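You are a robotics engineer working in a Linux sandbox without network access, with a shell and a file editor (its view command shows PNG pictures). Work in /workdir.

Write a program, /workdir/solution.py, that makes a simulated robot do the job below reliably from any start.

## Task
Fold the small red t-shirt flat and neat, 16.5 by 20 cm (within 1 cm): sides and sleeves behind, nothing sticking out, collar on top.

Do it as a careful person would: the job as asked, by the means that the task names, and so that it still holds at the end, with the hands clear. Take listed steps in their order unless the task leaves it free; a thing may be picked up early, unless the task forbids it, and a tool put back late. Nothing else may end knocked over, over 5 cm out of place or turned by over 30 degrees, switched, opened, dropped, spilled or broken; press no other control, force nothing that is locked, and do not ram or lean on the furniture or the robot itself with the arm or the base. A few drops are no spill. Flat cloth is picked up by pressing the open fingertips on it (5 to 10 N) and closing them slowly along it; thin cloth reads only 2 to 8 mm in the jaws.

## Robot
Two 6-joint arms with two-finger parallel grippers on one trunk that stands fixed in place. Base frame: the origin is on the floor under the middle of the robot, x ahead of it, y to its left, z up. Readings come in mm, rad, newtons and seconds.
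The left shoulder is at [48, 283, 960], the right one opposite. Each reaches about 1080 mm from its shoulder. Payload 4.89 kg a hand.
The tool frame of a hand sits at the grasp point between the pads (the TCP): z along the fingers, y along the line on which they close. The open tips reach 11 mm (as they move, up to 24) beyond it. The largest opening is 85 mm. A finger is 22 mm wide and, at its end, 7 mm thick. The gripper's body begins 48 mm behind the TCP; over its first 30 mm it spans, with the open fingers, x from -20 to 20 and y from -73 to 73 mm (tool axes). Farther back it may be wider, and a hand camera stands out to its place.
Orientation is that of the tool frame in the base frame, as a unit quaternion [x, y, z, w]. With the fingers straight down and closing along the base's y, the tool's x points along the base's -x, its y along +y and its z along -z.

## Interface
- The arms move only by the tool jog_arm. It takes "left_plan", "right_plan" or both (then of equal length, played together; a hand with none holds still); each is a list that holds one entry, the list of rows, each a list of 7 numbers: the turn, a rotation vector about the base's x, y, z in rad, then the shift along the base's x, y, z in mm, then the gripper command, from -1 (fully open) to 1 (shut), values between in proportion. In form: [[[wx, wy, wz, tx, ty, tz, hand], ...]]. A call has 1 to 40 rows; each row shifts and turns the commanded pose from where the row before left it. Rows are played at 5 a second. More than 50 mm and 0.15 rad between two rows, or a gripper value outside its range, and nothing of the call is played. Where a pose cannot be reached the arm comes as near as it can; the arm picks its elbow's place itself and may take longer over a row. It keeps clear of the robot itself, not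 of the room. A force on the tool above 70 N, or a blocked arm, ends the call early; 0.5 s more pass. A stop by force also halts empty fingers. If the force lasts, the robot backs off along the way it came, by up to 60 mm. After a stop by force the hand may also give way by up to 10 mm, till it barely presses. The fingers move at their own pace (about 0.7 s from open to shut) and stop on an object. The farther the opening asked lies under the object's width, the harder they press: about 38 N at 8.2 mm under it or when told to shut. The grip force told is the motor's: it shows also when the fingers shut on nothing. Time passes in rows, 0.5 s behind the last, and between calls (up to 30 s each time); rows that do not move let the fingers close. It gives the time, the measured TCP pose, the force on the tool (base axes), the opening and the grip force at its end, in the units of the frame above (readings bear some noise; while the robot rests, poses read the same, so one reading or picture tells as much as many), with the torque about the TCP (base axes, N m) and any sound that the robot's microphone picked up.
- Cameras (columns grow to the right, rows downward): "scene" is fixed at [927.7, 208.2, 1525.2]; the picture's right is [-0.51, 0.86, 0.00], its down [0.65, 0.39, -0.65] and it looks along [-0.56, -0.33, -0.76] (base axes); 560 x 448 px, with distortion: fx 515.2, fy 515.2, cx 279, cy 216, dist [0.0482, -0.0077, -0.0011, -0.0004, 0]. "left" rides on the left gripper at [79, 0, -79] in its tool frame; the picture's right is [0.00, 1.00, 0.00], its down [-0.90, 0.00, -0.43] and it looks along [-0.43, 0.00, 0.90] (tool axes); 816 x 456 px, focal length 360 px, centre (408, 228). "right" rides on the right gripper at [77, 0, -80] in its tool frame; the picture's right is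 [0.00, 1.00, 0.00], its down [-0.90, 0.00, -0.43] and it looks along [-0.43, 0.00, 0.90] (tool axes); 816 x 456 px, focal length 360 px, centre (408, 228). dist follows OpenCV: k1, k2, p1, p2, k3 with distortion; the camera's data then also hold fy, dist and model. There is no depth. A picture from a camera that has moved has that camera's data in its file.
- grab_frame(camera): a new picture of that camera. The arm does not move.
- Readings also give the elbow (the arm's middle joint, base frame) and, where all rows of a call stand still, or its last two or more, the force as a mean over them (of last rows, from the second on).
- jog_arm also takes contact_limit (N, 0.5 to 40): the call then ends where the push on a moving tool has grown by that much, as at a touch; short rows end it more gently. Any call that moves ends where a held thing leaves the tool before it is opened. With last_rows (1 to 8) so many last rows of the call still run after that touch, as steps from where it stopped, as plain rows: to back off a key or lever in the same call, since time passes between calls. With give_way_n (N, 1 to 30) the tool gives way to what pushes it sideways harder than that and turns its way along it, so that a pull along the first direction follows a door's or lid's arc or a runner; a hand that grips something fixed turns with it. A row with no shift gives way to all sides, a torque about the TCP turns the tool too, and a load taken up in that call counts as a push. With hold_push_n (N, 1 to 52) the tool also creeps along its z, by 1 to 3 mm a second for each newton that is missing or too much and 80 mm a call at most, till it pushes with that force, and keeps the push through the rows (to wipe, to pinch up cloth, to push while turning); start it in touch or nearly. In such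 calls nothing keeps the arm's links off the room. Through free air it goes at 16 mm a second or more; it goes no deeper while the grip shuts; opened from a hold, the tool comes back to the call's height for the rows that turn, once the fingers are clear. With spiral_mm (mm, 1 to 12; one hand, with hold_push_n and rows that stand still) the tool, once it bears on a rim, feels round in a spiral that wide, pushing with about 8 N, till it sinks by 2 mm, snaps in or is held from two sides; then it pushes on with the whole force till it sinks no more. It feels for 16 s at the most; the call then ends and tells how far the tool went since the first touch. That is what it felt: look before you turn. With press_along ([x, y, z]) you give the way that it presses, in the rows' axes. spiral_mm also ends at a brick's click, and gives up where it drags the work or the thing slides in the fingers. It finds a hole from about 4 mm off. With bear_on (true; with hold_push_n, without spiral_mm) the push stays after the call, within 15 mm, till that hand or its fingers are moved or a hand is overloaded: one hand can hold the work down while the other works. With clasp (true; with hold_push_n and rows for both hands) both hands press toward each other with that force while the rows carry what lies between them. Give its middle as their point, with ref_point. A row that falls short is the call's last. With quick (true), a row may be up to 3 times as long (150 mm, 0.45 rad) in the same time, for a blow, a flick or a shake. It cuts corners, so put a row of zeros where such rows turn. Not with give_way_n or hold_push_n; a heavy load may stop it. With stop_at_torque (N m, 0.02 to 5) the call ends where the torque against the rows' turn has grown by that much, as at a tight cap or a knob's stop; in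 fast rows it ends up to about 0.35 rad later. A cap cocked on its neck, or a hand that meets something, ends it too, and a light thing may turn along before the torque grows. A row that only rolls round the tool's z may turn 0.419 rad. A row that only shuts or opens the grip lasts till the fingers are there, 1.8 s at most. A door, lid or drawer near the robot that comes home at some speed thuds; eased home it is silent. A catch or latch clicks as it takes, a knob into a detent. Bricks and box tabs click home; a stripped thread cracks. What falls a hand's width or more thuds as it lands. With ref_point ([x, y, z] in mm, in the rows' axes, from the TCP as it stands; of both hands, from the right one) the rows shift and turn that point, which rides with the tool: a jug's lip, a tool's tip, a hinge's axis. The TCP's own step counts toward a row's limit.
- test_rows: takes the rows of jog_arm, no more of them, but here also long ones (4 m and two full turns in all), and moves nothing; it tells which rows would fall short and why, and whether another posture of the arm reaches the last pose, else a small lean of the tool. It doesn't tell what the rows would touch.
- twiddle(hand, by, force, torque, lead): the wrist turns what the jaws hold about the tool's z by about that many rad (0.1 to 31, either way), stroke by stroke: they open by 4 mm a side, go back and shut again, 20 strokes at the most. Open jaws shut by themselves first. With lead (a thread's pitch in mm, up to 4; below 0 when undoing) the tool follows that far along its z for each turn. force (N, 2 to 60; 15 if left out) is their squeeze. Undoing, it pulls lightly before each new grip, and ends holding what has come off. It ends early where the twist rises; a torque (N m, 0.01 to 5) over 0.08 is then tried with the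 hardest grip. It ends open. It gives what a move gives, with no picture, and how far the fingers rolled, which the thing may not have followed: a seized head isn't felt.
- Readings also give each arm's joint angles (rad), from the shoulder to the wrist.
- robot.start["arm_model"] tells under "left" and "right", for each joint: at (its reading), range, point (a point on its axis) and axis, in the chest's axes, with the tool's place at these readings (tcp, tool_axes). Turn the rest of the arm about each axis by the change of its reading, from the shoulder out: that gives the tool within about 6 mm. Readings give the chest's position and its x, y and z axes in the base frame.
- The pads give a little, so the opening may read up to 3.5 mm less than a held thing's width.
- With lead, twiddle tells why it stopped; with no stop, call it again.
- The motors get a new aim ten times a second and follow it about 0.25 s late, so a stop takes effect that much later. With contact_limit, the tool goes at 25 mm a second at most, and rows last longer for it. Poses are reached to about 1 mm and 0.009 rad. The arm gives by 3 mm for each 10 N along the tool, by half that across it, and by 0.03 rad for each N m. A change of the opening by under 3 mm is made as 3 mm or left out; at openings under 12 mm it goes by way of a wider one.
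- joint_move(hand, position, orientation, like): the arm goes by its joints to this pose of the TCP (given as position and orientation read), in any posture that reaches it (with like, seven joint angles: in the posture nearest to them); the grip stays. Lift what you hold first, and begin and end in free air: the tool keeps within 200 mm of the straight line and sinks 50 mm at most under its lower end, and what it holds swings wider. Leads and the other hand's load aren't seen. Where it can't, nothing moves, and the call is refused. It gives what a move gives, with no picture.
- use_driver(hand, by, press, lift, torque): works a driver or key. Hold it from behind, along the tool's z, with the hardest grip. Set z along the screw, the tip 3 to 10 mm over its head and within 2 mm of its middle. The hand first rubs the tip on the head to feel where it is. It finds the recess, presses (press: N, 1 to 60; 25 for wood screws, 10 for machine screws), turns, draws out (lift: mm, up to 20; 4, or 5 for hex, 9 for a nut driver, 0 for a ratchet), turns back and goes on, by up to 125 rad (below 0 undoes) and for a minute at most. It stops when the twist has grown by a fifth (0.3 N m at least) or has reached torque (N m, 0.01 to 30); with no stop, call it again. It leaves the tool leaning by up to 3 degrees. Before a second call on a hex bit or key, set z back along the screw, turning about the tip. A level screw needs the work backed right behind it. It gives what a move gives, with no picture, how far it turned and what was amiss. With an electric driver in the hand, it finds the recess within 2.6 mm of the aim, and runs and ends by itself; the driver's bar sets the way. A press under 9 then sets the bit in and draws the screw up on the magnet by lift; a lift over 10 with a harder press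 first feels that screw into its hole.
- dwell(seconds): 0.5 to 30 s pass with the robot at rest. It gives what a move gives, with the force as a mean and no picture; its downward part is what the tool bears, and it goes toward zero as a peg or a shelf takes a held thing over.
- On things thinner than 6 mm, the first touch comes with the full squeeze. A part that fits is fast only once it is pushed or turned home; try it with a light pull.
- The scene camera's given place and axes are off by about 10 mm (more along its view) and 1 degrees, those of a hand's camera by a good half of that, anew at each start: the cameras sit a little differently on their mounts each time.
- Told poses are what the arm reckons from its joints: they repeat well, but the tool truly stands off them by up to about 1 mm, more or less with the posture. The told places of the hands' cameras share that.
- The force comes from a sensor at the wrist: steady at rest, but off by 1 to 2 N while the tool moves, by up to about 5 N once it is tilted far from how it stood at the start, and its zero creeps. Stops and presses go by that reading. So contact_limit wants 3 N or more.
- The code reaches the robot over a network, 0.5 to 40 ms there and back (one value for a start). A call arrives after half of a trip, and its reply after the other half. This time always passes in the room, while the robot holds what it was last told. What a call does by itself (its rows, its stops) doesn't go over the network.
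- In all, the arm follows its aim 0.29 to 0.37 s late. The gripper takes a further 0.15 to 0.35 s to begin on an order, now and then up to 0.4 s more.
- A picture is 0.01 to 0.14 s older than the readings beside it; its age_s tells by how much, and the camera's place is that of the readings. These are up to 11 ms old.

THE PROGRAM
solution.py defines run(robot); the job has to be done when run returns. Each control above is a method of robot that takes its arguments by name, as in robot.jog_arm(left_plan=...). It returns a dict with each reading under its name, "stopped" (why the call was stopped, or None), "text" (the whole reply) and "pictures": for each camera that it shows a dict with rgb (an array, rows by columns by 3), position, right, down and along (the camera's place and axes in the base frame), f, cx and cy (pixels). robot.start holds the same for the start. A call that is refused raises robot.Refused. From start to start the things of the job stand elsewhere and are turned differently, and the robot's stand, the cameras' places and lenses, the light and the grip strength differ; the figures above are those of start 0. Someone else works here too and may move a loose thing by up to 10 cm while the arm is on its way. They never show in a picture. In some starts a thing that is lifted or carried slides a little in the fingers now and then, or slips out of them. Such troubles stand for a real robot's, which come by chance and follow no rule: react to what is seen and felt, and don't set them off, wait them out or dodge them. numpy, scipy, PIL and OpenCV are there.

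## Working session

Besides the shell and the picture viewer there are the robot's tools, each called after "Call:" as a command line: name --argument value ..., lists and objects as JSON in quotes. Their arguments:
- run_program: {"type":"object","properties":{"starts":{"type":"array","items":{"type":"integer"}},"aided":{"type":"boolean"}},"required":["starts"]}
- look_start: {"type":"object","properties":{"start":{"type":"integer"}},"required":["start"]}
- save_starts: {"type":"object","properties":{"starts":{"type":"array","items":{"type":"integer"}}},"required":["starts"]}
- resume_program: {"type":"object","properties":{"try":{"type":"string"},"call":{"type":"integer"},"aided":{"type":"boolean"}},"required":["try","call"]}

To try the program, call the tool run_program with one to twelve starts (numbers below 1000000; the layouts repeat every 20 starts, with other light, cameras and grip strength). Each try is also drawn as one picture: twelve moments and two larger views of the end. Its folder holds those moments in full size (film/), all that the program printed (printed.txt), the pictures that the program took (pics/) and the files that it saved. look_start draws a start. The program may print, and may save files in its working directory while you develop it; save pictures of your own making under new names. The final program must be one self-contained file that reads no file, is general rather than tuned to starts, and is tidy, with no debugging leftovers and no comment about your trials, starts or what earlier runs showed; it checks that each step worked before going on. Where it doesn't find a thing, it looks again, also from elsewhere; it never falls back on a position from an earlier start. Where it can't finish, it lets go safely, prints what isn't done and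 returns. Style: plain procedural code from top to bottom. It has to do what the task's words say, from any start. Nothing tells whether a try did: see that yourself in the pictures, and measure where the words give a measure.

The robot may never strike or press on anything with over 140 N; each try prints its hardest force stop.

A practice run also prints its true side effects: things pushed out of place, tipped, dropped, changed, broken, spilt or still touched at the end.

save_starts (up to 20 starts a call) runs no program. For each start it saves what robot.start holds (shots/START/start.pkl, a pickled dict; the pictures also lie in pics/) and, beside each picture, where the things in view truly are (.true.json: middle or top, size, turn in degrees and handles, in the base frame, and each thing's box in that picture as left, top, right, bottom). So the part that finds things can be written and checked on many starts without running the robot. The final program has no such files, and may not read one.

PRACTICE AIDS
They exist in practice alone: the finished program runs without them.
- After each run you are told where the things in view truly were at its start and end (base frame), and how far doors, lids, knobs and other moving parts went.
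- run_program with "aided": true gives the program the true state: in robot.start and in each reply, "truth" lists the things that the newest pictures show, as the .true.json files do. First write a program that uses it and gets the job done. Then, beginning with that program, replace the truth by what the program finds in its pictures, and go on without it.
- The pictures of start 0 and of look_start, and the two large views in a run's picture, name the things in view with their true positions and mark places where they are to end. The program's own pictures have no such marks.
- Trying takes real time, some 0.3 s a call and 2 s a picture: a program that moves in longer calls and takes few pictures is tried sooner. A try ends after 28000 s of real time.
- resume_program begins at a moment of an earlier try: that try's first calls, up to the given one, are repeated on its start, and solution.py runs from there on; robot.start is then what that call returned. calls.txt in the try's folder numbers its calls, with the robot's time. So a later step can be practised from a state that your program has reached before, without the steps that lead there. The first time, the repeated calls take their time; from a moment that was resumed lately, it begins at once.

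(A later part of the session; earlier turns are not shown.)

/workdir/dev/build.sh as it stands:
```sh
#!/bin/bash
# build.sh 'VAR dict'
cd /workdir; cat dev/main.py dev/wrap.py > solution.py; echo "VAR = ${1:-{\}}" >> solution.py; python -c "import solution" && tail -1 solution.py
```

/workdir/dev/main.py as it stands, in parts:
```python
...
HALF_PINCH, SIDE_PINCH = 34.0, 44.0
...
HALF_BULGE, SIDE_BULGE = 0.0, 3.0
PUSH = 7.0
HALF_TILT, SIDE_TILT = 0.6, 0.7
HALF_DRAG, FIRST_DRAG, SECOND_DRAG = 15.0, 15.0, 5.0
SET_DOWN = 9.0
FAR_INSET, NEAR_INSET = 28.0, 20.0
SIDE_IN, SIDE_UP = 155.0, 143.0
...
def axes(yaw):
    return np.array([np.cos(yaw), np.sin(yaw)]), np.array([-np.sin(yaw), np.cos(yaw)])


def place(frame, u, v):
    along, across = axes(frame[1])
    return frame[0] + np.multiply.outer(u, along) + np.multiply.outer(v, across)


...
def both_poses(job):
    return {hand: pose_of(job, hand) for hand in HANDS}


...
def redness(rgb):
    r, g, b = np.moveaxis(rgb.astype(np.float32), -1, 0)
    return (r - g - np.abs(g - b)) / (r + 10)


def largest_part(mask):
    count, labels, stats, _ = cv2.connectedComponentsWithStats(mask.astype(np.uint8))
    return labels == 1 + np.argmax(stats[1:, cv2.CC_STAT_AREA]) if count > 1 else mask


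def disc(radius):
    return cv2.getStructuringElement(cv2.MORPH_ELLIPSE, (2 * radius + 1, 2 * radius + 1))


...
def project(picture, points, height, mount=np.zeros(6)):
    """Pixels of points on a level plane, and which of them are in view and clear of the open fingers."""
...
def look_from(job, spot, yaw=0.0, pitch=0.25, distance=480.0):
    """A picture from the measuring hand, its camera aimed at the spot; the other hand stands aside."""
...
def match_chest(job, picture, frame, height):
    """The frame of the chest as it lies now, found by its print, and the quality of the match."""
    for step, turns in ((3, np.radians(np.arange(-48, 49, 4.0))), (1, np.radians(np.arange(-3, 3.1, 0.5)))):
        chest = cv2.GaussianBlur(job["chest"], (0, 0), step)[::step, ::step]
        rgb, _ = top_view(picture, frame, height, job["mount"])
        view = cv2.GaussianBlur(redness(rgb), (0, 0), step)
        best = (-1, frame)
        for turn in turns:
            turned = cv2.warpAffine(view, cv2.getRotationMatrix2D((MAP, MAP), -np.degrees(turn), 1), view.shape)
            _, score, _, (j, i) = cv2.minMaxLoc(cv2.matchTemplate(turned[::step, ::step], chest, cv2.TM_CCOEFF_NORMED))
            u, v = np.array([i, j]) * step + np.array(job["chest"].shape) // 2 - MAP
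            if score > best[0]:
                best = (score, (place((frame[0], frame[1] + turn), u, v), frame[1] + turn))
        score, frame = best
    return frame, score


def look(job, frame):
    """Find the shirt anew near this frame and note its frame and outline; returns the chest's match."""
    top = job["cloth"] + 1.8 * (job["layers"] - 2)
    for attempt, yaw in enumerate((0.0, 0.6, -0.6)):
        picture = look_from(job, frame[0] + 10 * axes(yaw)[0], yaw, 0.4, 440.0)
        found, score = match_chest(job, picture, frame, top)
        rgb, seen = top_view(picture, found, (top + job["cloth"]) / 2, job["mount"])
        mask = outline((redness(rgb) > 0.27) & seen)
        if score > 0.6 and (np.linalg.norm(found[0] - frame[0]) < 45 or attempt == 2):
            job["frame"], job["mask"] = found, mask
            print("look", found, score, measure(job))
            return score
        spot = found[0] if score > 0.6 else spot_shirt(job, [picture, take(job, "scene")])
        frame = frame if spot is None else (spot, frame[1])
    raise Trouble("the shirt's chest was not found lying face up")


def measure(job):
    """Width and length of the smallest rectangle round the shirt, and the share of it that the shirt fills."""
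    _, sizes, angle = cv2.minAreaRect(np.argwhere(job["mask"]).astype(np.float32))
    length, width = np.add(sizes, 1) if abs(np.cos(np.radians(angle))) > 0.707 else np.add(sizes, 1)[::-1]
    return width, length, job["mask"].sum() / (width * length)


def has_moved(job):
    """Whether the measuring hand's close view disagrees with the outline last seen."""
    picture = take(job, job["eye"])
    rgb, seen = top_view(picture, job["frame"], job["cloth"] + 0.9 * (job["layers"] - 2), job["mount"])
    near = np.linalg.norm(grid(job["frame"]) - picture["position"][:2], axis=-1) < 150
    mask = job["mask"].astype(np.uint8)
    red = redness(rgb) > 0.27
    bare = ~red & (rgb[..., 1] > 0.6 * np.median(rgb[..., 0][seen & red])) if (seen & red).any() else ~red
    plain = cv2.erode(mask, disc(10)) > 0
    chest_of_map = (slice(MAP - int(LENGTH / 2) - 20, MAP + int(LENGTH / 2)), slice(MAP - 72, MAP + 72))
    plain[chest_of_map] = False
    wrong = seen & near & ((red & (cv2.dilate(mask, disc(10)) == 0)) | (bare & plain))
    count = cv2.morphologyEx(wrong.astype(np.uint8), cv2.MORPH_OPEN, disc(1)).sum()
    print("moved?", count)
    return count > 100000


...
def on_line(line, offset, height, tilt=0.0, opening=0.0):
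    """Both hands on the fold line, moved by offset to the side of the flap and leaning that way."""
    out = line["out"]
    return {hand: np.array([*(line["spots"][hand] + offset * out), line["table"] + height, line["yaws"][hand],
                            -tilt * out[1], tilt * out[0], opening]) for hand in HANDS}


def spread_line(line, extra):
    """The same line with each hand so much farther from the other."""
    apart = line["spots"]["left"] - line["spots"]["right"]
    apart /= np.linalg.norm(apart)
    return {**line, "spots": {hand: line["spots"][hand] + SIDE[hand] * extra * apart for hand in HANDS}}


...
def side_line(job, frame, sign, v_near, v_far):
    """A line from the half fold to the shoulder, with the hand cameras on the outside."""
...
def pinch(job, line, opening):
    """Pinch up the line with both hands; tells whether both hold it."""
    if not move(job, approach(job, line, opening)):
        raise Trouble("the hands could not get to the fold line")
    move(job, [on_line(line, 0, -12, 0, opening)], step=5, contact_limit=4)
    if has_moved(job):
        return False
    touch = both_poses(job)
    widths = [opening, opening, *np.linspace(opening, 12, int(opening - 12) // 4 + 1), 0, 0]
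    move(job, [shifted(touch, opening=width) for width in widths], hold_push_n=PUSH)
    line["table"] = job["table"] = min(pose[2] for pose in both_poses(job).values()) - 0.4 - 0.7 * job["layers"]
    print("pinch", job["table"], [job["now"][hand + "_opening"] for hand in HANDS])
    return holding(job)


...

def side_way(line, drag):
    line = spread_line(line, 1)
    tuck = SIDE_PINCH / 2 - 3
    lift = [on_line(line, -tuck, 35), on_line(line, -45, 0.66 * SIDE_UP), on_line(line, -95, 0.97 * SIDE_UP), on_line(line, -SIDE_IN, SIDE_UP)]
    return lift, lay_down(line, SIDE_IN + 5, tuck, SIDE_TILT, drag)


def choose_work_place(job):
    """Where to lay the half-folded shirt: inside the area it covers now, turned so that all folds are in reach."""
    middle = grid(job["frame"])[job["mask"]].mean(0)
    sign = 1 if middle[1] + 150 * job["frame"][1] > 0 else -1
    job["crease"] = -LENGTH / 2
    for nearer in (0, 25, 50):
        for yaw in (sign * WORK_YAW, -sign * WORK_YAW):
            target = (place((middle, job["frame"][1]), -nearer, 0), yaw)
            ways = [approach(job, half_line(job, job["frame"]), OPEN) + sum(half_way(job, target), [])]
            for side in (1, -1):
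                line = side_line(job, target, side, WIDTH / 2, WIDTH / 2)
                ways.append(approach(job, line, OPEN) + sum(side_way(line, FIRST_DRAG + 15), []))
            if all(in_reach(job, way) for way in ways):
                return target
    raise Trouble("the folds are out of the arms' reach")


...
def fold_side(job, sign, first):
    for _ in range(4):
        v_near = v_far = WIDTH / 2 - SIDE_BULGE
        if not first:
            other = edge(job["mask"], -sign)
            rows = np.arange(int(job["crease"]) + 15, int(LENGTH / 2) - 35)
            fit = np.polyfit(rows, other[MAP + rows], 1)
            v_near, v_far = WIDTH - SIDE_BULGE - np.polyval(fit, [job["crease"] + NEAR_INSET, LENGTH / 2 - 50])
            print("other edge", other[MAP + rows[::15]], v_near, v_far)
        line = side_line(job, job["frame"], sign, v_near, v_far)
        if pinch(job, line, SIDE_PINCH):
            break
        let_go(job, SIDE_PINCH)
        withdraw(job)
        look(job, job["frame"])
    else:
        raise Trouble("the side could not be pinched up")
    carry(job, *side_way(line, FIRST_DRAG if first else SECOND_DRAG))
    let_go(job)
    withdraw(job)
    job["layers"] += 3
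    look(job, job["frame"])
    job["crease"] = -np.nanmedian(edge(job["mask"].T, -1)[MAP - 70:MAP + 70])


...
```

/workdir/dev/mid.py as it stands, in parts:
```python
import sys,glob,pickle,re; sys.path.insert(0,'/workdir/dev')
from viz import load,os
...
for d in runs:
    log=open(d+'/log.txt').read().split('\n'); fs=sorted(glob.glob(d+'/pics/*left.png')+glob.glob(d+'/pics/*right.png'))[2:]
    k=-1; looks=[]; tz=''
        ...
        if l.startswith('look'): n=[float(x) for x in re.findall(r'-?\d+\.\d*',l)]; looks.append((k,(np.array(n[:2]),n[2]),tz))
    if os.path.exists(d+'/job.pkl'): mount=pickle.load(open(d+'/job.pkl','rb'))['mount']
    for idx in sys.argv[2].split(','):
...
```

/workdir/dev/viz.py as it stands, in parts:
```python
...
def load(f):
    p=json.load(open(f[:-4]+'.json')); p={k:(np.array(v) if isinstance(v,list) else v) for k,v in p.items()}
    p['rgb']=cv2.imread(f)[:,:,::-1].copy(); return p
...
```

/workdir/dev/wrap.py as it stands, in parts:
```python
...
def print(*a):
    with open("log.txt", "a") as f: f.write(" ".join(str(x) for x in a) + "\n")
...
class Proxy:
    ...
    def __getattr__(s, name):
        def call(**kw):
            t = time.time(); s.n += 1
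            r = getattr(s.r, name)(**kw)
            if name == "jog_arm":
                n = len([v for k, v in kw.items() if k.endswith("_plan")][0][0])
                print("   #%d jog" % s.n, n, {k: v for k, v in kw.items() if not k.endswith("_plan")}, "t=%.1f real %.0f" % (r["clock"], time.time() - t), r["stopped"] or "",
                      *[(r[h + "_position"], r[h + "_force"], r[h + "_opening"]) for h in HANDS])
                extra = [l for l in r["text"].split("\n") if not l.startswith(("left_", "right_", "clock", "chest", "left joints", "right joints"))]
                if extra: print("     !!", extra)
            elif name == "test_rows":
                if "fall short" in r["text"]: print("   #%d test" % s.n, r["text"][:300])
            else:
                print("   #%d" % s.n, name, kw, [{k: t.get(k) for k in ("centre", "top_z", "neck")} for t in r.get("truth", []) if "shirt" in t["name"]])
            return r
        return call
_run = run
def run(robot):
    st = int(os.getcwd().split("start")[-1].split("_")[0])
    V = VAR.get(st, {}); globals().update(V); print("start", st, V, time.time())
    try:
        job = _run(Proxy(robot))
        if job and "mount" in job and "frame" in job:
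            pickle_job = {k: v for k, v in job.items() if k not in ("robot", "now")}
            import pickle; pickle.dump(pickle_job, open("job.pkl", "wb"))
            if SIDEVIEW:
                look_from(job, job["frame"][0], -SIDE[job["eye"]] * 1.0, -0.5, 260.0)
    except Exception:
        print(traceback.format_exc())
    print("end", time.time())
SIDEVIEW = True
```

View /workdir/pics/t.png

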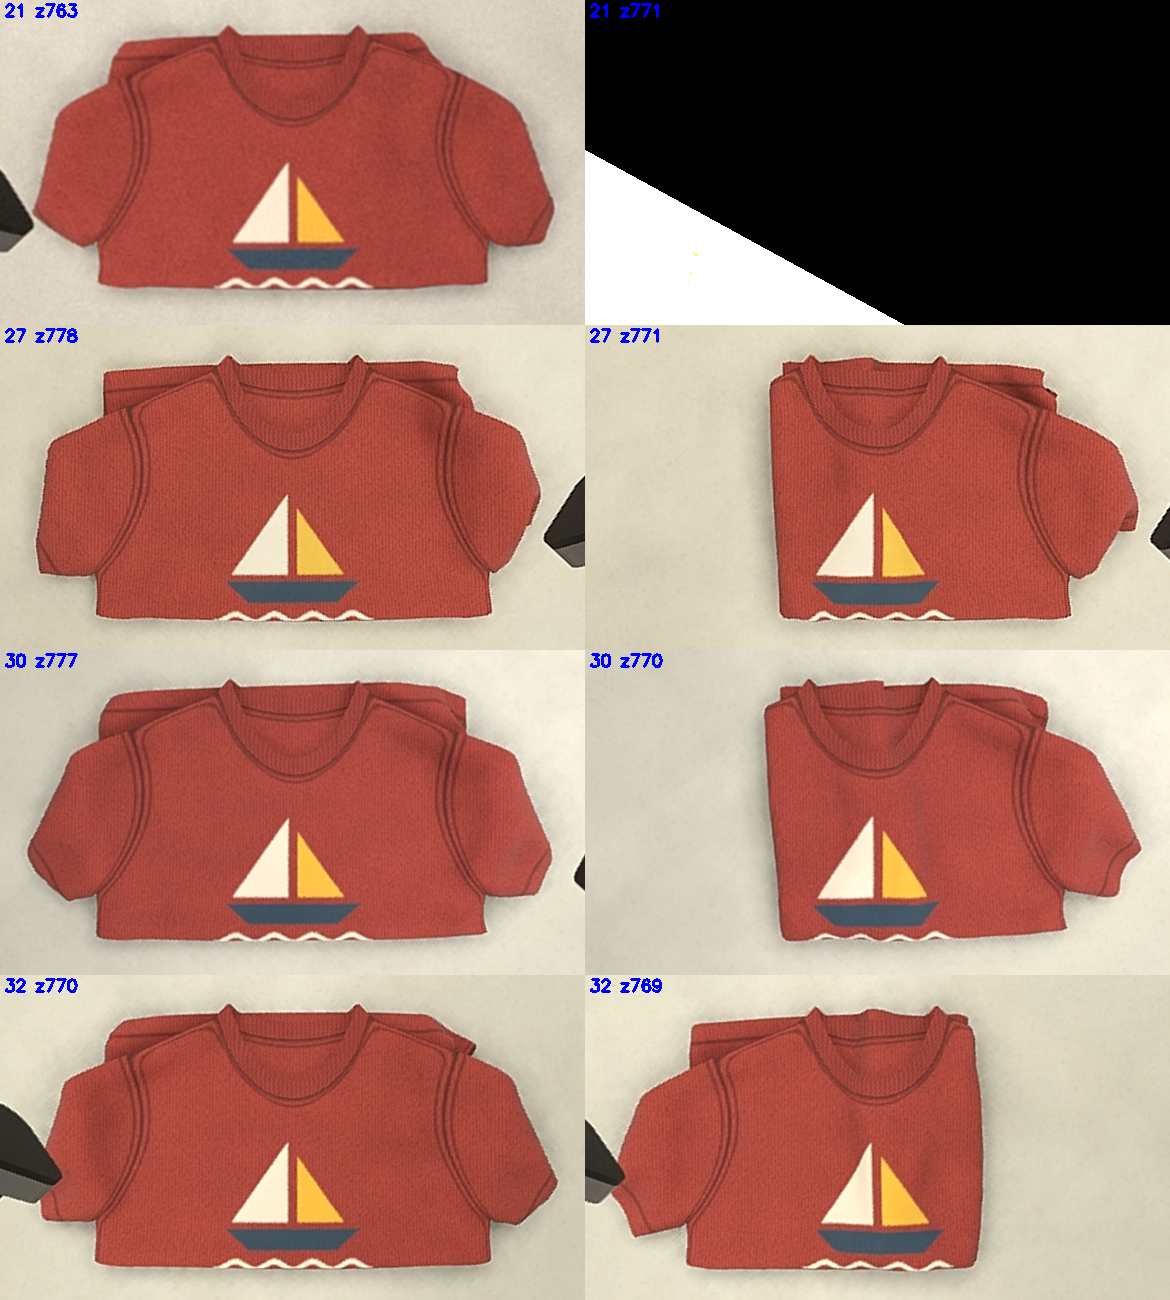

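```bash
cd /workdir; python - <<'EOF'
s=open('dev/main.py').read()
s=s.replace('''        best = (-1, frame)
''','''        best = (-np.inf, frame)
''')
s=s.replace('''            _, score, _, (j, i) = cv2.minMaxLoc(cv2.matchTemplate(turned[::step, ::step], chest, cv2.TM_CCOEFF_NORMED))
''','''            misfit, _, (j, i), _ = cv2.minMaxLoc(cv2.matchTemplate(turned[::step, ::step], chest, cv2.TM_SQDIFF))
            score = 1 - misfit / (chest.var() * chest.size)
''')
s=s.replace('top = job["cloth"] + 1.8 * (job["layers"] - 2)','top = job["cloth"] + LAYER * (job["layers"] - 2)')
s=s.replace('job["cloth"] + 0.9 * (job["layers"] - 2)','job["cloth"] + LAYER / 2 * (job["layers"] - 2)')
s=s.replace('PUSH = 7.0\n','PUSH = 7.0\nLAYER = 3.0\nFIRST_UP = 143.0\nNEAR_EXTRA = 0.0\n')
s=s.replace('''    line["table"] = job["table"] = min(pose[2] for pose in both_poses(job).values()) - 0.4 - 0.7 * job["layers"]
''','''    if job["layers"] == 2:
        job["table"] = min(pose[2] for pose in both_poses(job).values()) - 1.8
''')
s=s.replace('''def side_way(line, drag):
    line = spread_line(line, 1)
    tuck = SIDE_PINCH / 2 - 3
    lift = [on_line(line, -tuck, 35), on_line(line, -45, 0.66 * SIDE_UP), on_line(line, -95, 0.97 * SIDE_UP), on_line(line, -SIDE_IN, SIDE_UP)]
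''','''def side_way(line, drag, up):
    line = spread_line(line, 1)
    tuck = SIDE_PINCH / 2 - 3
    lift = [on_line(line, -tuck, 35), on_line(line, -45, 0.66 * up), on_line(line, -95, 0.97 * up), on_line(line, -SIDE_IN, up)]
''')
s=s.replace('side_way(line, FIRST_DRAG + 15)','side_way(line, FIRST_DRAG + 15, FIRST_UP)')
s=s.replace('side_way(line, FIRST_DRAG if first else SECOND_DRAG)','side_way(line, FIRST_DRAG if first else SECOND_DRAG, FIRST_UP if first else SIDE_UP)')
s=s.replace('''        line = side_line(job, job["frame"], sign, v_near, v_far)
        if pinch''','''        line = side_line(job, job["frame"], sign, v_near + NEAR_EXTRA, v_far)
        if pinch''')
open('dev/main.py','w').write(s)
w=open('dev/wrap.py').read()
w=w.replace('''                if extra: print("     !!", extra)
''','''                if extra and not r["stopped"]: print("     !!", extra)
                for t_ in r.get("truth", []):
                    if "shirt" in t_["name"] and JOB.get("frame") is not None:
                        fr = JOB["frame"]; a = np.array(axes(fr[1])); P = np.array(t_["own_corners"] + [t_["neck"]])
                        print("      T", t_["top_z"], np.c_[(P[:, :2] - fr[0]) @ a.T, P[:, 2] - 740].round().astype(int).tolist())
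''')
w=w.replace('r["stopped"] or "",','(r["stopped"] or "")[:60],')
w=w.replace('''            if SIDEVIEW:
''','''            if SIDEVIEW:
                for s_ in (1, -1):
                    look_from(job, place(job["frame"], s_ * 100, s_ * 82 * np.sign(job["frame"][1])), 0.0, 0.44, 380.0)
''')
w=w.replace('_run = run\n','''_run = run
JOB = {}
_find = find_shirt
def find_shirt(job):
    global JOB
    JOB = job
    return _find(job)
''')
open('dev/wrap.py','w').write(w)
EOF
dev/build.sh '{41:{},47:dict(FIRST_UP=170.,SIDE_UP=155.),50:dict(NEAR_EXTRA=3.),54:dict(SET_DOWN=6.),57:dict(FIRST_UP=170.,SIDE_UP=155.,SIDE_IN=170.),58:dict(SIDE_IN=135.),43:dict(SECOND_DRAG=15.),51:dict(HALF_INSET=25.)}'
```

```text
VAR = {41:{},47:dict(FIRST_UP=170.,SIDE_UP=155.),50:dict(NEAR_EXTRA=3.),54:dict(SET_DOWN=6.),57:dict(FIRST_UP=170.,SIDE_UP=155.,SIDE_IN=170.),58:dict(SIDE_IN=135.),43:dict(SECOND_DRAG=15.),51:dict(HALF_INSET=25.)}
```

Call:
run_program --starts '[41,47,50,54,57,58,43,51]' --aided true

```text
start 41: the program ran to its end; ended at 120 s after 45 calls; force stops 0; side effects: none; picture: runs/011_start41/film.png
truly, at the start (base frame, mm): small red t-shirt middle [596.0, -98.0, 742.0], its own corners (two of the hem, then the upper outer ends) [[390.0, 52.0, 742.0], [391.0, -249.0, 742.0], [697.0, -328.0, 743.0], [696.0, 132.0, 743.0]], the middle of its top edge [776.0, -98.0, 742.0], 100% lying open
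truly, at the end (base frame, mm): small red t-shirt middle [562.0, -90.0, 753.0], its own corners (two of the hem, then the upper outer ends) [[654.0, -118.0, 742.0], [603.0, -175.0, 747.0], [592.0, -75.0, 741.0], [564.0, -125.0, 749.0]], the middle of its top edge [635.0, -157.0, 749.0], 29% lying open

start 47: the program ran to its end; ended at 124 s after 45 calls; force stops 0; side effects: none; picture: runs/011_start47/film.png
truly, at the start (base frame, mm): small red t-shirt middle [547.0, 98.0, 742.0], its own corners (two of the hem, then the upper outer ends) [[299.0, 151.0, 742.0], [422.0, -124.0, 742.0], [734.0, -71.0, 743.0], [545.0, 349.0, 743.0]], the middle of its top edge [712.0, 172.0, 742.0], 100% lying open
truly, at the end (base frame, mm): small red t-shirt middle [522.0, 93.0, 754.0], its own corners (two of the hem, then the upper outer ends) [[587.0, 160.0, 741.0], [626.0, 95.0, 741.0], [533.0, 118.0, 764.0], [529.0, 93.0, 741.0]], the middle of its top edge [583.0, 169.0, 763.0], 27% lying open

start 50: the program ran to its end; ended at 120 s after 45 calls; force stops 0; side effects: none; picture: runs/011_start50/film.png
truly, at the start (base frame, mm): small red t-shirt middle [552.0, 120.0, 742.0], its own corners (two of the hem, then the upper outer ends) [[346.0, 269.0, 742.0], [348.0, -32.0, 742.0], [655.0, -110.0, 743.0], [651.0, 351.0, 743.0]], the middle of its top edge [732.0, 121.0, 742.0], 100% lying open; yellow gumdrop middle [1000.0, -85.0, 750.0], turned 0.0 degrees
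truly, at the end (base frame, mm): small red t-shirt middle [523.0, 115.0, 753.0], its own corners (two of the hem, then the upper outer ends) [[582.0, 185.0, 741.0], [590.0, 172.0, 745.0], [516.0, 128.0, 750.0], [542.0, 99.0, 741.0]], the middle of its top edge [594.0, 181.0, 754.0], 27% lying open

start 54: the program ran to its end; ended at 113 s after 45 calls; force stops 0; side effects: none; picture: runs/011_start54/film.png
truly, at the start (base frame, mm): small red t-shirt middle [550.0, 126.0, 742.0], its own corners (two of the hem, then the upper outer ends) [[319.0, 233.0, 742.0], [379.0, -62.0, 742.0], [694.0, -80.0, 743.0], [603.0, 371.0, 743.0]], the middle of its top edge [726.0, 161.0, 742.0], 100% lying open
truly, at the end (base frame, mm): small red t-shirt middle [520.0, 108.0, 755.0], its own corners (two of the hem, then the upper outer ends) [[579.0, 168.0, 745.0], [595.0, 122.0, 749.0], [516.0, 131.0, 757.0], [552.0, 93.0, 741.0]], the middle of its top edge [588.0, 180.0, 751.0], 27% lying open

start 57: the program ran to its end; ended at 130 s after 45 calls; force stops 0; side effects: none; picture: runs/011_start57/film.png
truly, at the start (base frame, mm): small red t-shirt middle [572.0, 34.0, 742.0], its own corners (two of the hem, then the upper outer ends) [[391.0, 213.0, 742.0], [347.0, -85.0, 742.0], [638.0, -208.0, 743.0], [705.0, 247.0, 743.0]], the middle of its top edge [750.0, 8.0, 742.0], 100% lying open
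truly, at the end (base frame, mm): small red t-shirt middle [544.0, 22.0, 754.0], its own corners (two of the hem, then the upper outer ends) [[607.0, 93.0, 742.0], [630.0, 37.0, 748.0], [542.0, 52.0, 763.0], [567.0, 16.0, 745.0]], the middle of its top edge [600.0, 100.0, 757.0], 27% lying open

start 58: the program ran to its end; ended at 116 s after 45 calls; force stops 0; side effects: none; picture: runs/011_start58/film.png
truly, at the start (base frame, mm): small red t-shirt middle [455.0, -12.0, 742.0], its own corners (two of the hem, then the upper outer ends) [[218.0, 80.0, 742.0], [297.0, -211.0, 742.0], [613.0, -208.0, 743.0], [493.0, 237.0, 743.0]], the middle of its top edge [629.0, 35.0, 742.0], 100% lying open; window gable middle [1010.0, 27.0, 792.0], turned 0.0 degrees
truly, at the end (base frame, mm): small red t-shirt middle [419.0, -23.0, 754.0], its own corners (two of the hem, then the upper outer ends) [[463.0, 51.0, 741.0], [496.0, 8.0, 741.0], [421.0, -4.0, 753.0], [423.0, -20.0, 741.0]], the middle of its top edge [494.0, 49.0, 748.0], 28% lying open

start 43: the program ran to its end; ended at 115 s after 45 calls; force stops 0; side effects: none; picture: runs/011_start43/film.png
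truly, at the start (base frame, mm): small red t-shirt middle [488.0, 60.0, 742.0], its own corners (two of the hem, then the upper outer ends) [[252.0, 154.0, 742.0], [329.0, -137.0, 742.0], [645.0, -137.0, 743.0], [528.0, 308.0, 743.0]], the middle of its top edge [663.0, 106.0, 742.0], 100% lying open
truly, at the end (base frame, mm): small red t-shirt middle [455.0, 49.0, 753.0], its own corners (two of the hem, then the upper outer ends) [[498.0, 132.0, 741.0], [504.0, 99.0, 745.0], [454.0, 76.0, 757.0], [479.0, 42.0, 741.0]], the middle of its top edge [528.0, 121.0, 747.0], 28% lying open

start 51: the program ran to its end; ended at 121 s after 45 calls; force stops 0; side effects: none; picture: runs/011_start51/film.png
truly, at the start (base frame, mm): small red t-shirt middle [466.0, -1.0, 742.0], its own corners (two of the hem, then the upper outer ends) [[239.0, 113.0, 742.0], [289.0, -184.0, 742.0], [604.0, -212.0, 743.0], [527.0, 242.0, 743.0]], the middle of its top edge [643.0, 29.0, 742.0], 100% lying open
truly, at the end (base frame, mm): small red t-shirt middle [438.0, -17.0, 754.0], its own corners (two of the hem, then the upper outer ends) [[497.0, 57.0, 742.0], [512.0, -27.0, 748.0], [438.0, 15.0, 757.0], [459.0, -34.0, 741.0]], the middle of its top edge [502.0, 59.0, 755.0], 27% lying open
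```

```bash
cd /workdir; cat > dev/fin.py <<'EOF'
import sys,glob,pickle,re; sys.path.insert(0,'/workdir/dev')
from viz import load,os
from main import *
# fin.py "glob": final top view (calibrated) + side view for each run; visual hull size from the corner views
runs=sorted(sum([glob.glob(g) for g in sys.argv[1].split(',')],[]),key=lambda d:(d.split('_')[0],int(d.split('start')[-1]))); tiles=[]
S=float(os.environ.get('S',1.5)); C=int(os.environ.get('C',4)); SV=int(os.environ.get('SV',1))
def hull(job,ps):
    fr=job['frame']; a=np.arange(-140,140,.5); pts=place(fr,*np.meshgrid(a,a,indexing='ij')); tot=False
    sil=[]
    for p in ps:
        rgb=p['rgb'].astype(np.float32); r=redness(rgb); m=r>.27
        m=cv2.morphologyEx(m.astype(np.uint8),cv2.MORPH_CLOSE,disc(4)); cs,_=cv2.findContours(largest_part(m).astype(np.uint8),cv2.RETR_EXTERNAL,cv2.CHAIN_APPROX_NONE)
        sil.append(cv2.drawContours(m*0,cs,-1,1,-1).astype(np.float32))
    for z in np.arange(-2,26,2.):
        ok=True
        for p,m in zip(ps,sil):
            c,r,seen=project(p,pts,job['cloth']+z,job['mount']); ok=ok&(~seen|(cv2.remap(m,c,r,cv2.INTER_LINEAR)>.5))
        tot=tot|ok
    tot=largest_part(tot); _,sz,ang=cv2.minAreaRect(np.argwhere(tot).astype(np.float32)); w,l=sorted(np.array(sz)/2+.5)
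    wid=tot.sum(1)/2; return w,l,tot.sum()/4/(w*l),np.median(wid[wid>100])
for d in runs:
    if not os.path.exists(d+'/job.pkl'): print(d,'no job'); continue
    job=pickle.load(open(d+'/job.pkl','rb')); fs=sorted(glob.glob(d+'/pics/*left.png')+glob.glob(d+'/pics/*right.png'))
    ps=[{**load(f),'camera':'left','gap':85} for f in fs[-4:-1]]; p=ps[0]
    a=125-np.arange(int(250*S))/S; b=110-np.arange(int(220*S))/S
    pts=place(job['frame'],*np.meshgrid(a,b,indexing='ij'))
    c,r,_=project(p,pts,job['cloth']+12,job['mount']); im=cv2.remap(p['rgb'][...,::-1].copy(),c,r,cv2.INTER_CUBIC)
    k=170/np.median(im[100:200,100:200,2]); im=np.clip(im*k,0,255).astype(np.uint8)
    log=open(d+'/log.txt').read(); tz=re.findall(r"'top_z': ([\d.]+)",log); H=hull(job,ps)
    T=re.findall(r"      T .*",log)
    print(d.split('start')[-1],re.search(r'\{.*\}',log)[0],'own %.0fx%.0f f%.2f'%measure(job),'hull %.0fx%.0f f%.2f med %.0f'%H,T[-1].strip() if T else '')
    cv2.putText(im,"%s %.0fx%.0f f%.2f z%s"%(d.split('start')[-1],*H[:3],tz[-1][:3] if tz else ''),(4,16),0,.55,(255,0,0),2)
    if SV:
        q=cv2.imread(fs[-1])[60:340,188:628]; q=cv2.resize(q,(im.shape[1],int(im.shape[1]*280/440)),interpolation=cv2.INTER_AREA)
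        im=np.vstack([im,np.clip(q*k,0,255).astype(np.uint8)])
    tiles.append(im)
while len(tiles)%C: tiles.append(tiles[0]*0)
cv2.imwrite(os.environ.get('OUT','/workdir/pics/t.png'),np.vstack([np.hstack(tiles[i:i+C]) for i in range(0,len(tiles),C)]))
EOF
python dev/fin.py "runs/011_*"; for d in runs/011_*; do echo $d; grep -v '#\|  T ' $d/log.txt | sed 's/np.float64//g' | grep -v '^start\|^end\|^survey' | cut -c1-150 | tr '\n' '|' | sed 's/array//g; s/\(\.[0-9][0-9]\)[0-9]*/\1/g'; echo; done
```

```text
41 {} own 179x202 f0.89 hull 184x202 f0.89 med 175 T 774.0 [[74, 43, 2], [73, -34, 7], [-1, 34, 1], [11, -22, 9], [86, 1, 9]]
43 {'SECOND_DRAG': 15.0} own 168x205 f0.91 hull 173x204 f0.91 med 169 T 774.0 [[73, 32, 1], [55, 4, 5], [3, 21, 17], [-3, -21, 1], [87, 3, 7]]
47 {'FIRST_UP': 170.0, 'SIDE_UP': 155.0} own 165x198 f0.92 hull 170x197 f0.93 med 164 T 782.0 [[87, -11, 1], [70, -84, 1], [19, -3, 24], [-1, -19, 1], [90, -1, 23]]
50 {'NEAR_EXTRA': 3.0} own 157x198 f0.93 hull 161x203 f0.93 med 158 T 777.0 [[78, 7, 1], [74, -8, 5], [-9, 11, 10], [-11, -27, 1], [84, -5, 14]]
51 {'HALF_INSET': 25.0} own 166x205 f0.91 hull 171x200 f0.91 med 164 T 780.0 [[82, -2, 2], [35, -72, 8], [11, 9, 17], [-8, -41, 1], [87, -4, 15]]
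54 {'SET_DOWN': 6.0} own 162x206 f0.88 hull 160x207 f0.91 med 156 T 779.0 [[73, -10, 5], [52, -54, 9], [2, 9, 17], [1, -44, 1], [88, -8, 11]]
57 {'FIRST_UP': 170.0, 'SIDE_UP': 155.0, 'SIDE_IN': 170.0} own 164x201 f0.89 hull 171x201 f0.88 med 158 T 777.0 [[88, -13, 2], [61, -67, 8], [14, 9, 23], [3, -33, 5], [88, -3, 17]]
58 {'SIDE_IN': 135.0} own 165x204 f0.92 hull 170x206 f0.92 med 166 T 775.0 [[68, 19, 1], [64, -35, 1], [0, 5, 13], [-9, -8, 1], [90, -3, 8]]
runs/011_start41
moved? 0|pinch 740.40 [3.6, 4.4]|look (([581.46, -88.81]), (-0.74)) 0.98 ((383.0), (202.0), (0.74))|crease -98.5 102.5|moved? 0|pinch 740.40 [6.8, 6.5]|look (([573.05, -96.17]), (-0.70)) 0.92 ((258.65), (203.65), (0.78))|other edge [80.5 80.5 79.5 79.5 78.5 78.5 78.5 77.5 77.5 76.5] 81.42 85.24|moved? 41|pinch 740.40 [6.8, 6.5]|look (([ 569.91, -101.38]), (-0.71)) 0.93 ((178.72), (201.86), (0.88))|Folded: 179 x 202 mm, fill 0.88|
runs/011_start43
moved? 0|pinch 740.10 [3.6, 3.6]|look (([471.76,  58.17]), (0.79)) 0.98 ((378.34), (205.83), (0.75))|crease -104.5 101.5|moved? 0|pinch 740.10 [7.1, 8.0]|look (([459.66,  67.25]), (0.78)) 0.93 ((267.22), (204.90), (0.78))|other edge [77.5 77.5 77.5 77.5 77.5 78.5 79.5 79.5 78.5 78.5 78.5] 84.71 82.94|moved? 0|pinch 740.10 [7.1, 7.7]|look (([466.81,  58.83]), (0.75)) 0.94 ((168.0), (205.0), (0.90))|Folded: 168 x 205 mm, fill 0.90|
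runs/011_start47
moved? 0|pinch 740.60 [4.4, 4.4]|look (([534.72,  88.  ]), (0.75)) 0.98 ((381.0), (199.0), (0.78))|crease -95.5 102.5|moved? 0|pinch 740.60 [6.8, 6.8]|look (([521.1 , 101.41]), (0.73)) 0.98 ((258.0), (200.0), (0.79))|other edge [68.5 68.5 69.5 69.5 69.5 70.5 70.5 71.5 71.5 70.5] 93.42 90.56|moved? 0|pinch 740.60 [6.8, 6.4]|look (([517.08, 107.21]), (0.76)) 0.94 ((165.0), (198.0), (0.92))|Folded: 165 x 198 mm, fill 0.92|
runs/011_start50
moved? 0|pinch 740.50 [4.9, 4.3]|look (([536.06, 113.42]), (0.75)) 0.99 ((379.0), (199.0), (0.77))|crease -95.5 101.5|moved? 0|pinch 740.50 [6.8, 6.5]|look (([529.3 , 124.92]), (0.76)) 0.97 ((269.0), (198.0), (0.79))|other edge [81.5 82.5 82.5 83.5 83.5 83.5 84.5 83.5 83.5 83.5] 79.45 78.06|moved? 0|pinch 740.50 [7.3, 7.3]|look (([530.74, 126.3 ]), (0.76)) 0.95 ((157.0), (198.0), (0.92))|Folded: 157 x 198 mm, fill 0.92|
runs/011_start51
moved? 0|pinch 740.40 [5.0, 3.6]|look (([451.  , -10.24]), (0.74)) 0.99 ((372.52), (203.72), (0.78))|crease -100.5 100.5|moved? 0|pinch 740.40 [6.9, 7.3]|look (([439.45,   0.9 ]), (0.75)) 0.95 ((260.92), (203.22), (0.79))|other edge [78.5 79.5 78.5 77.5 76.5 76.5 76.5 75.5 75.5 74.5 74.5] 83.03 87.32|moved? 0|pinch 740.40 [8.2, 7.3]|look (([436.61,   0.97]), (0.76)) 0.96 ((165.99), (204.99), (0.90))|Folded: 166 x 205 mm, fill 0.90|
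runs/011_start54
moved? 0|pinch 740.50 [4.4, 3.6]|look (([532.12, 113.56]), (0.75)) 0.98 ((374.0), (202.0), (0.75))|crease -98.5 101.5|moved? 0|pinch 740.50 [6.8, 6.8]|look (([521.1 , 122.43]), (0.76)) 0.96 ((256.99), (199.99), (0.79))|other edge [74.5 74.5 75.5 75.5 76.5 76.5 77.5 77.5 78.5 78.5 78.5] 87.44 83.33|moved? 0|pinch 740.50 [6.8, 6.8]|look (([520.42, 123.14]), (0.78)) 0.95 ((162.0), (206.0), (0.88))|Folded: 162 x 206 mm, fill 0.88|
runs/011_start57
moved? 0|pinch 740.40 [3.6, 4.3]|look (([557.78,  25.32]), (0.75)) 0.99 ((378.99), (200.99), (0.78))|crease -98.5 101.5|moved? 0|pinch 740.40 [6.7, 6.7]|look (([546.62,  35.56]), (0.74)) 0.98 ((255.62), (199.26), (0.80))|other edge [72.5 72.5 73.5 73.5 73.5 74.5 75.5 76.5 77.5 77.5] 90.00 84.55|moved? 0|pinch 740.40 [7.7, 6.7]|look (([539.52,  35.35]), (0.85)) 0.93 ((164.19), (201.00), (0.89))|Folded: 164 x 201 mm, fill 0.89|
runs/011_start58
moved? 0|pinch 740.40 [3.6, 4.0]|look (([436.01, -20.67]), (0.75)) 0.98 ((363.62), (204.74), (0.77))|crease -102.5 101.5|moved? 0|pinch 740.40 [6.8, 7.2]|look (([427.01, -14.02]), (0.72)) 0.89 ((263.95), (202.10), (0.78))|other edge [75.5 76.5 77.5 77.5 78.5 79.5 80.5 80.5 80.5 79.5] 85.62 81.33|moved? 0|pinch 740.40 [6.8, 7.2]|look (([424.53,  -8.2 ]), (0.72)) 0.90 ((165.0), (204.0), (0.92))|Folded: 165 x 204 mm, fill 0.92|
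```

View /workdir/pics/t.png

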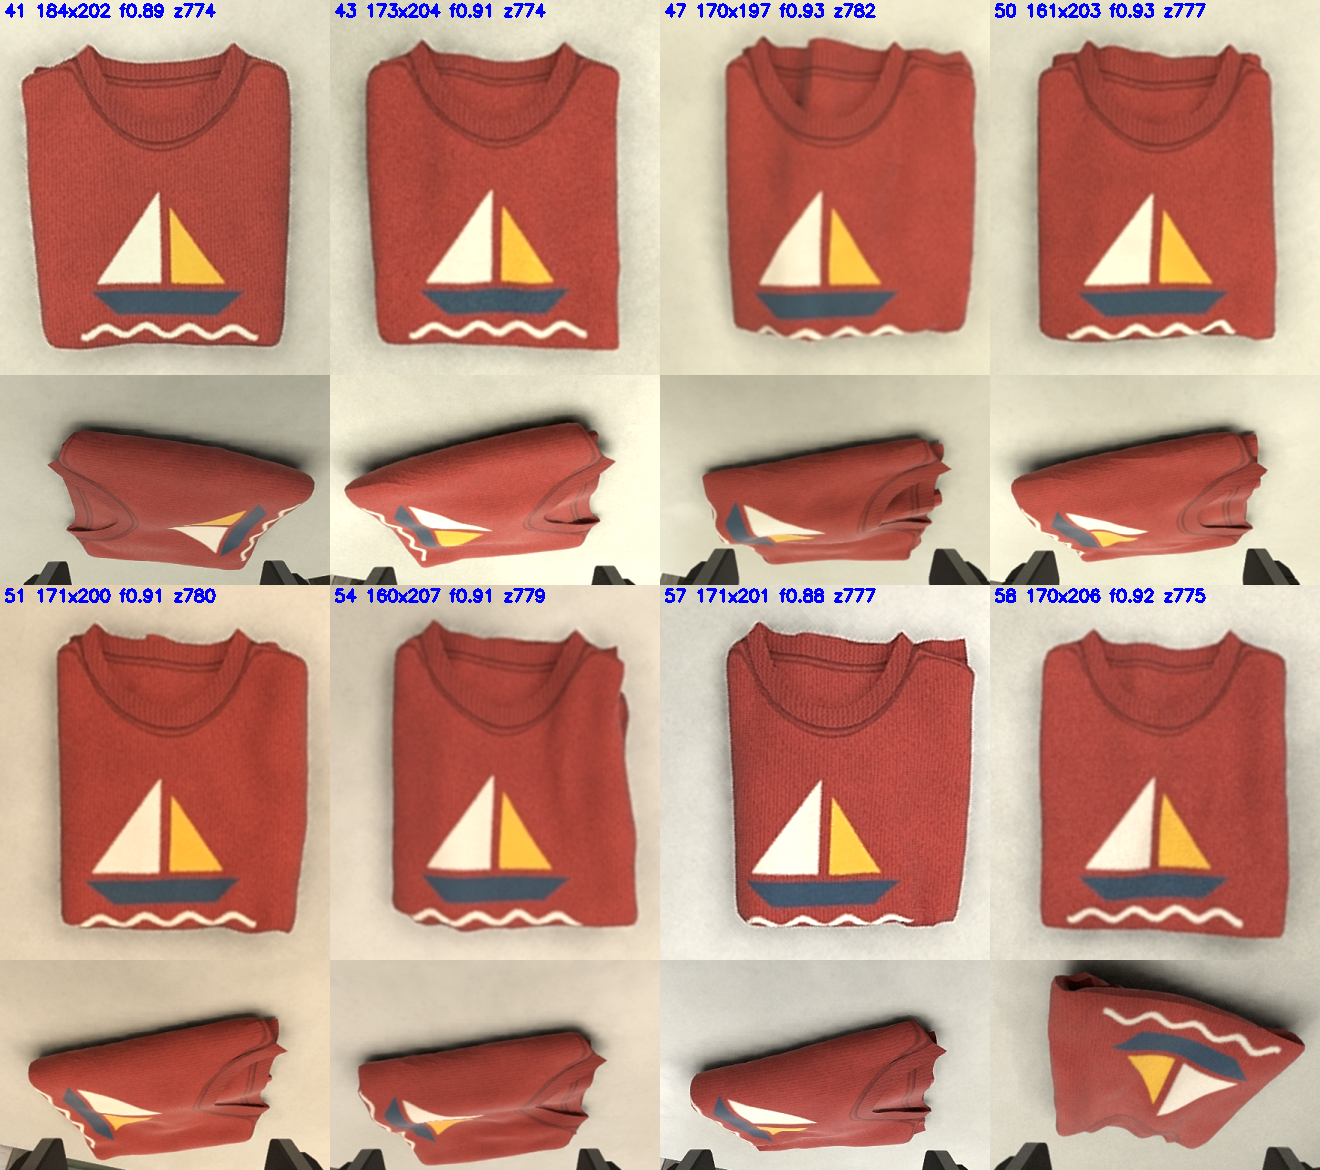

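```bash
cd /workdir; for s in 41 50 51 54 58; do echo "== $s"; grep -A1 '#\(14\|15\|16\|19\|23\|24\|25\|26\|33\|34\|35\|36\) jog' runs/011_start$s/log.txt | grep -v '^--' | awk '/jog/{printf "%s ", $1} /  T /{print}' ; done
```

```text
== 41
#14       T 971.0 [[-77, 130, 44], [-43, -125, 35], [-62, -160, 93], [-46, 168, 91], [-27, -2, 42]]
#15       T 768.0 [[34, 72, 2], [-128, -129, 2], [-220, -102, 1], [11, 125, 1], [-41, -53, 6]]
#16       T 766.0 [[35, 72, 2], [-127, -128, 2], [-220, -102, 1], [11, 124, 1], [-40, -53, 6]]
#23       T 765.0 [[59, 128, 2], [78, -101, 1], [-11, -156, 1], [-5, 156, 1], [89, -16, 6]]
#24       T 899.0 [[59, 127, 2], [76, 72, 109], [4, 39, 20], [-5, 156, 1], [87, 76, 80]]
#25       T 768.0 [[59, 127, 2], [78, -47, 8], [1, 17, 1], [-5, 156, 1], [88, -12, 16]]
#26       T 774.0 [[59, 127, 2], [77, -45, 7], [1, 17, 1], [-5, 156, 1], [88, -8, 20]]
#33       T 775.0 [[68, 122, 6], [77, -33, 8], [4, 30, 1], [0, 163, 1], [88, 12, 12]]
#34       T 898.0 [[77, -61, 102], [74, -42, 8], [4, 30, 1], [13, -36, 30], [89, -84, 70]]
#35       T 775.0 [[77, 36, 1], [73, -40, 8], [1, 29, 1], [13, -27, 9], [87, -2, 8]]
#36       T 774.0 [[76, 36, 2], [74, -41, 7], [1, 28, 1], [12, -28, 9], [87, -6, 9]]
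== 50
#14       T 970.0 [[-74, 127, 41], [-57, -131, 28], [-55, -164, 86], [-57, 166, 90], [-29, 0, 41]]
#15       T 766.0 [[-148, 127, 2], [37, -42, 2], [5, -128, 1], [-214, 112, 1], [-40, 51, 7]]
#16       T 766.0 [[-148, 127, 2], [37, -42, 2], [5, -128, 1], [-214, 112, 1], [-39, 52, 7]]
#23       T 768.0 [[67, 123, 11], [80, -111, 2], [-5, -161, 1], [1, 158, 1], [88, 13, 7]]
#24       T 899.0 [[78, -63, 90], [80, -111, 2], [-5, -161, 1], [3, -28, 29], [90, -78, 78]]
#25       T 767.0 [[82, 31, 1], [80, -111, 2], [-5, -161, 1], [-5, -3, 1], [88, 11, 13]]
#26       T 772.0 [[82, 31, 1], [80, -111, 2], [-5, -161, 1], [-5, -4, 1], [88, 12, 12]]
#33       T 774.0 [[80, 9, 1], [77, -112, 2], [-11, -170, 1], [-9, -26, 1], [84, -24, 10]]
#34       T 897.0 [[80, 6, 2], [79, 69, 90], [-4, 21, 28], [-10, -28, 1], [85, 85, 83]]
#35       T 776.0 [[79, 6, 1], [78, -11, 9], [-7, 10, 9], [-10, -28, 1], [86, -8, 16]]
#36       T 777.0 [[80, 7, 1], [76, -8, 5], [-7, 11, 10], [-9, -27, 1], [86, -5, 14]]
== 51
#14       T 971.0 [[-56, 139, 33], [-75, -111, 41], [-59, -176, 99], [-62, 162, 92], [-23, -3, 42]]
#15       T 771.0 [[-119, 156, 2], [-22, -74, 6], [-21, -155, 1], [-209, 128, 1], [-33, 40, 6]]
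#16       T 770.0 [[-119, 156, 2], [-21, -73, 7], [-22, -156, 1], [-209, 128, 1], [-33, 40, 6]]
#23       T 766.0 [[78, 124, 2], [32, -87, 6], [-15, -170, 1], [-11, 168, 1], [87, 15, 7]]
#24       T 900.0 [[79, -69, 91], [32, -86, 6], [-15, -170, 1], [2, -29, 24], [86, -84, 84]]
#25       T 767.0 [[84, 28, 4], [32, -85, 6], [-15, -170, 1], [-6, -11, 1], [87, 14, 16]]
#26       T 769.0 [[81, 26, 2], [32, -85, 6], [-15, -170, 1], [-7, -12, 1], [85, 12, 13]]
#33       T 769.0 [[83, 0, 2], [33, -90, 2], [-11, -185, 1], [-7, -37, 1], [85, -24, 12]]
#34       T 903.0 [[80, 1, 3], [33, 66, 139], [8, 30, 34], [-10, -39, 1], [85, 75, 77]]
#35       T 773.0 [[81, 0, 2], [34, -72, 7], [9, 11, 16], [-10, -39, 1], [86, -7, 14]]
#36       T 780.0 [[80, 1, 2], [33, -70, 8], [9, 11, 17], [-10, -39, 1], [85, -1, 15]]
== 54
#14       T 971.0 [[-85, 115, 47], [-76, -107, 38], [-56, -168, 95], [-58, 161, 89], [-28, 1, 42]]
#15       T 764.0 [[-127, 122, 1], [-10, -66, 3], [-33, -146, 1], [-192, 130, 1], [-33, 39, 5]]
#16       T 763.0 [[-127, 122, 1], [-10, -66, 3], [-33, -146, 1], [-192, 130, 1], [-33, 40, 5]]
#23       T 766.0 [[52, 106, 1], [53, -94, 2], [-13, -155, 1], [-5, 156, 1], [89, 16, 5]]
#24       T 898.0 [[61, -70, 94], [54, -93, 2], [-13, -155, 1], [10, -37, 23], [89, -76, 83]]
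#25       T 768.0 [[76, 26, 10], [52, -92, 2], [-14, -154, 1], [4, -14, 1], [89, 16, 15]]
#26       T 769.0 [[74, 21, 7], [52, -92, 2], [-13, -155, 1], [3, -16, 1], [86, 13, 13]]
#33       T 769.0 [[76, -9, 4], [53, -91, 1], [-16, -167, 1], [4, -40, 1], [88, -21, 13]]
#34       T 901.0 [[74, -7, 5], [53, 68, 124], [1, 28, 35], [5, -43, 1], [89, 75, 78]]
#35       T 777.0 [[74, -10, 4], [54, -54, 4], [2, 9, 18], [2, -43, 1], [90, -6, 10]]
#36       T 779.0 [[73, -7, 5], [53, -52, 9], [2, 10, 17], [2, -43, 1], [88, -5, 11]]
== 58
#14       T 970.0 [[-88, 107, 51], [-56, -142, 43], [-51, -163, 88], [-54, 164, 91], [-22, 6, 39]]
#15       T 770.0 [[-135, 107, 8], [21, -100, 2], [-25, -147, 1], [-192, 130, 1], [-29, 43, 4]]
#16       T 769.0 [[-134, 108, 9], [21, -100, 2], [-27, -148, 1], [-191, 130, 1], [-28, 45, 3]]
#23       T 769.0 [[28, 96, 1], [66, -139, 2], [-7, -163, 1], [-9, 155, 1], [91, 13, 4]]
#24       T 900.0 [[55, -49, 101], [66, -137, 2], [-7, -163, 1], [4, -10, 32], [91, -61, 79]]
#25       T 768.0 [[66, 37, 2], [66, -137, 2], [-7, -163, 1], [-9, 11, 1], [91, 12, 11]]
#26       T 773.0 [[66, 35, 2], [66, -137, 2], [-7, -163, 1], [-9, 11, 1], [91, 9, 10]]
#33       T 779.0 [[70, 25, 1], [72, -132, 2], [-2, -173, 1], [-6, -1, 1], [92, -17, 10]]
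#34       T 900.0 [[70, 23, 2], [67, 43, 85], [6, 19, 27], [-7, -2, 1], [93, 58, 76]]
#35       T 773.0 [[70, 25, 1], [68, -31, 1], [1, 11, 12], [-6, -2, 1], [92, 0, 7]]
#36       T 775.0 [[70, 25, 1], [66, -29, 1], [2, 11, 13], [-7, -2, 1], [92, 3, 8]]
```

```bash
cd /workdir; S=0.95 C=3 python dev/mid.py "runs/011_start41,runs/011_start50,runs/011_start51,runs/011_start54,runs/011_start58" 0,1,2
```

```text
(no output)
```

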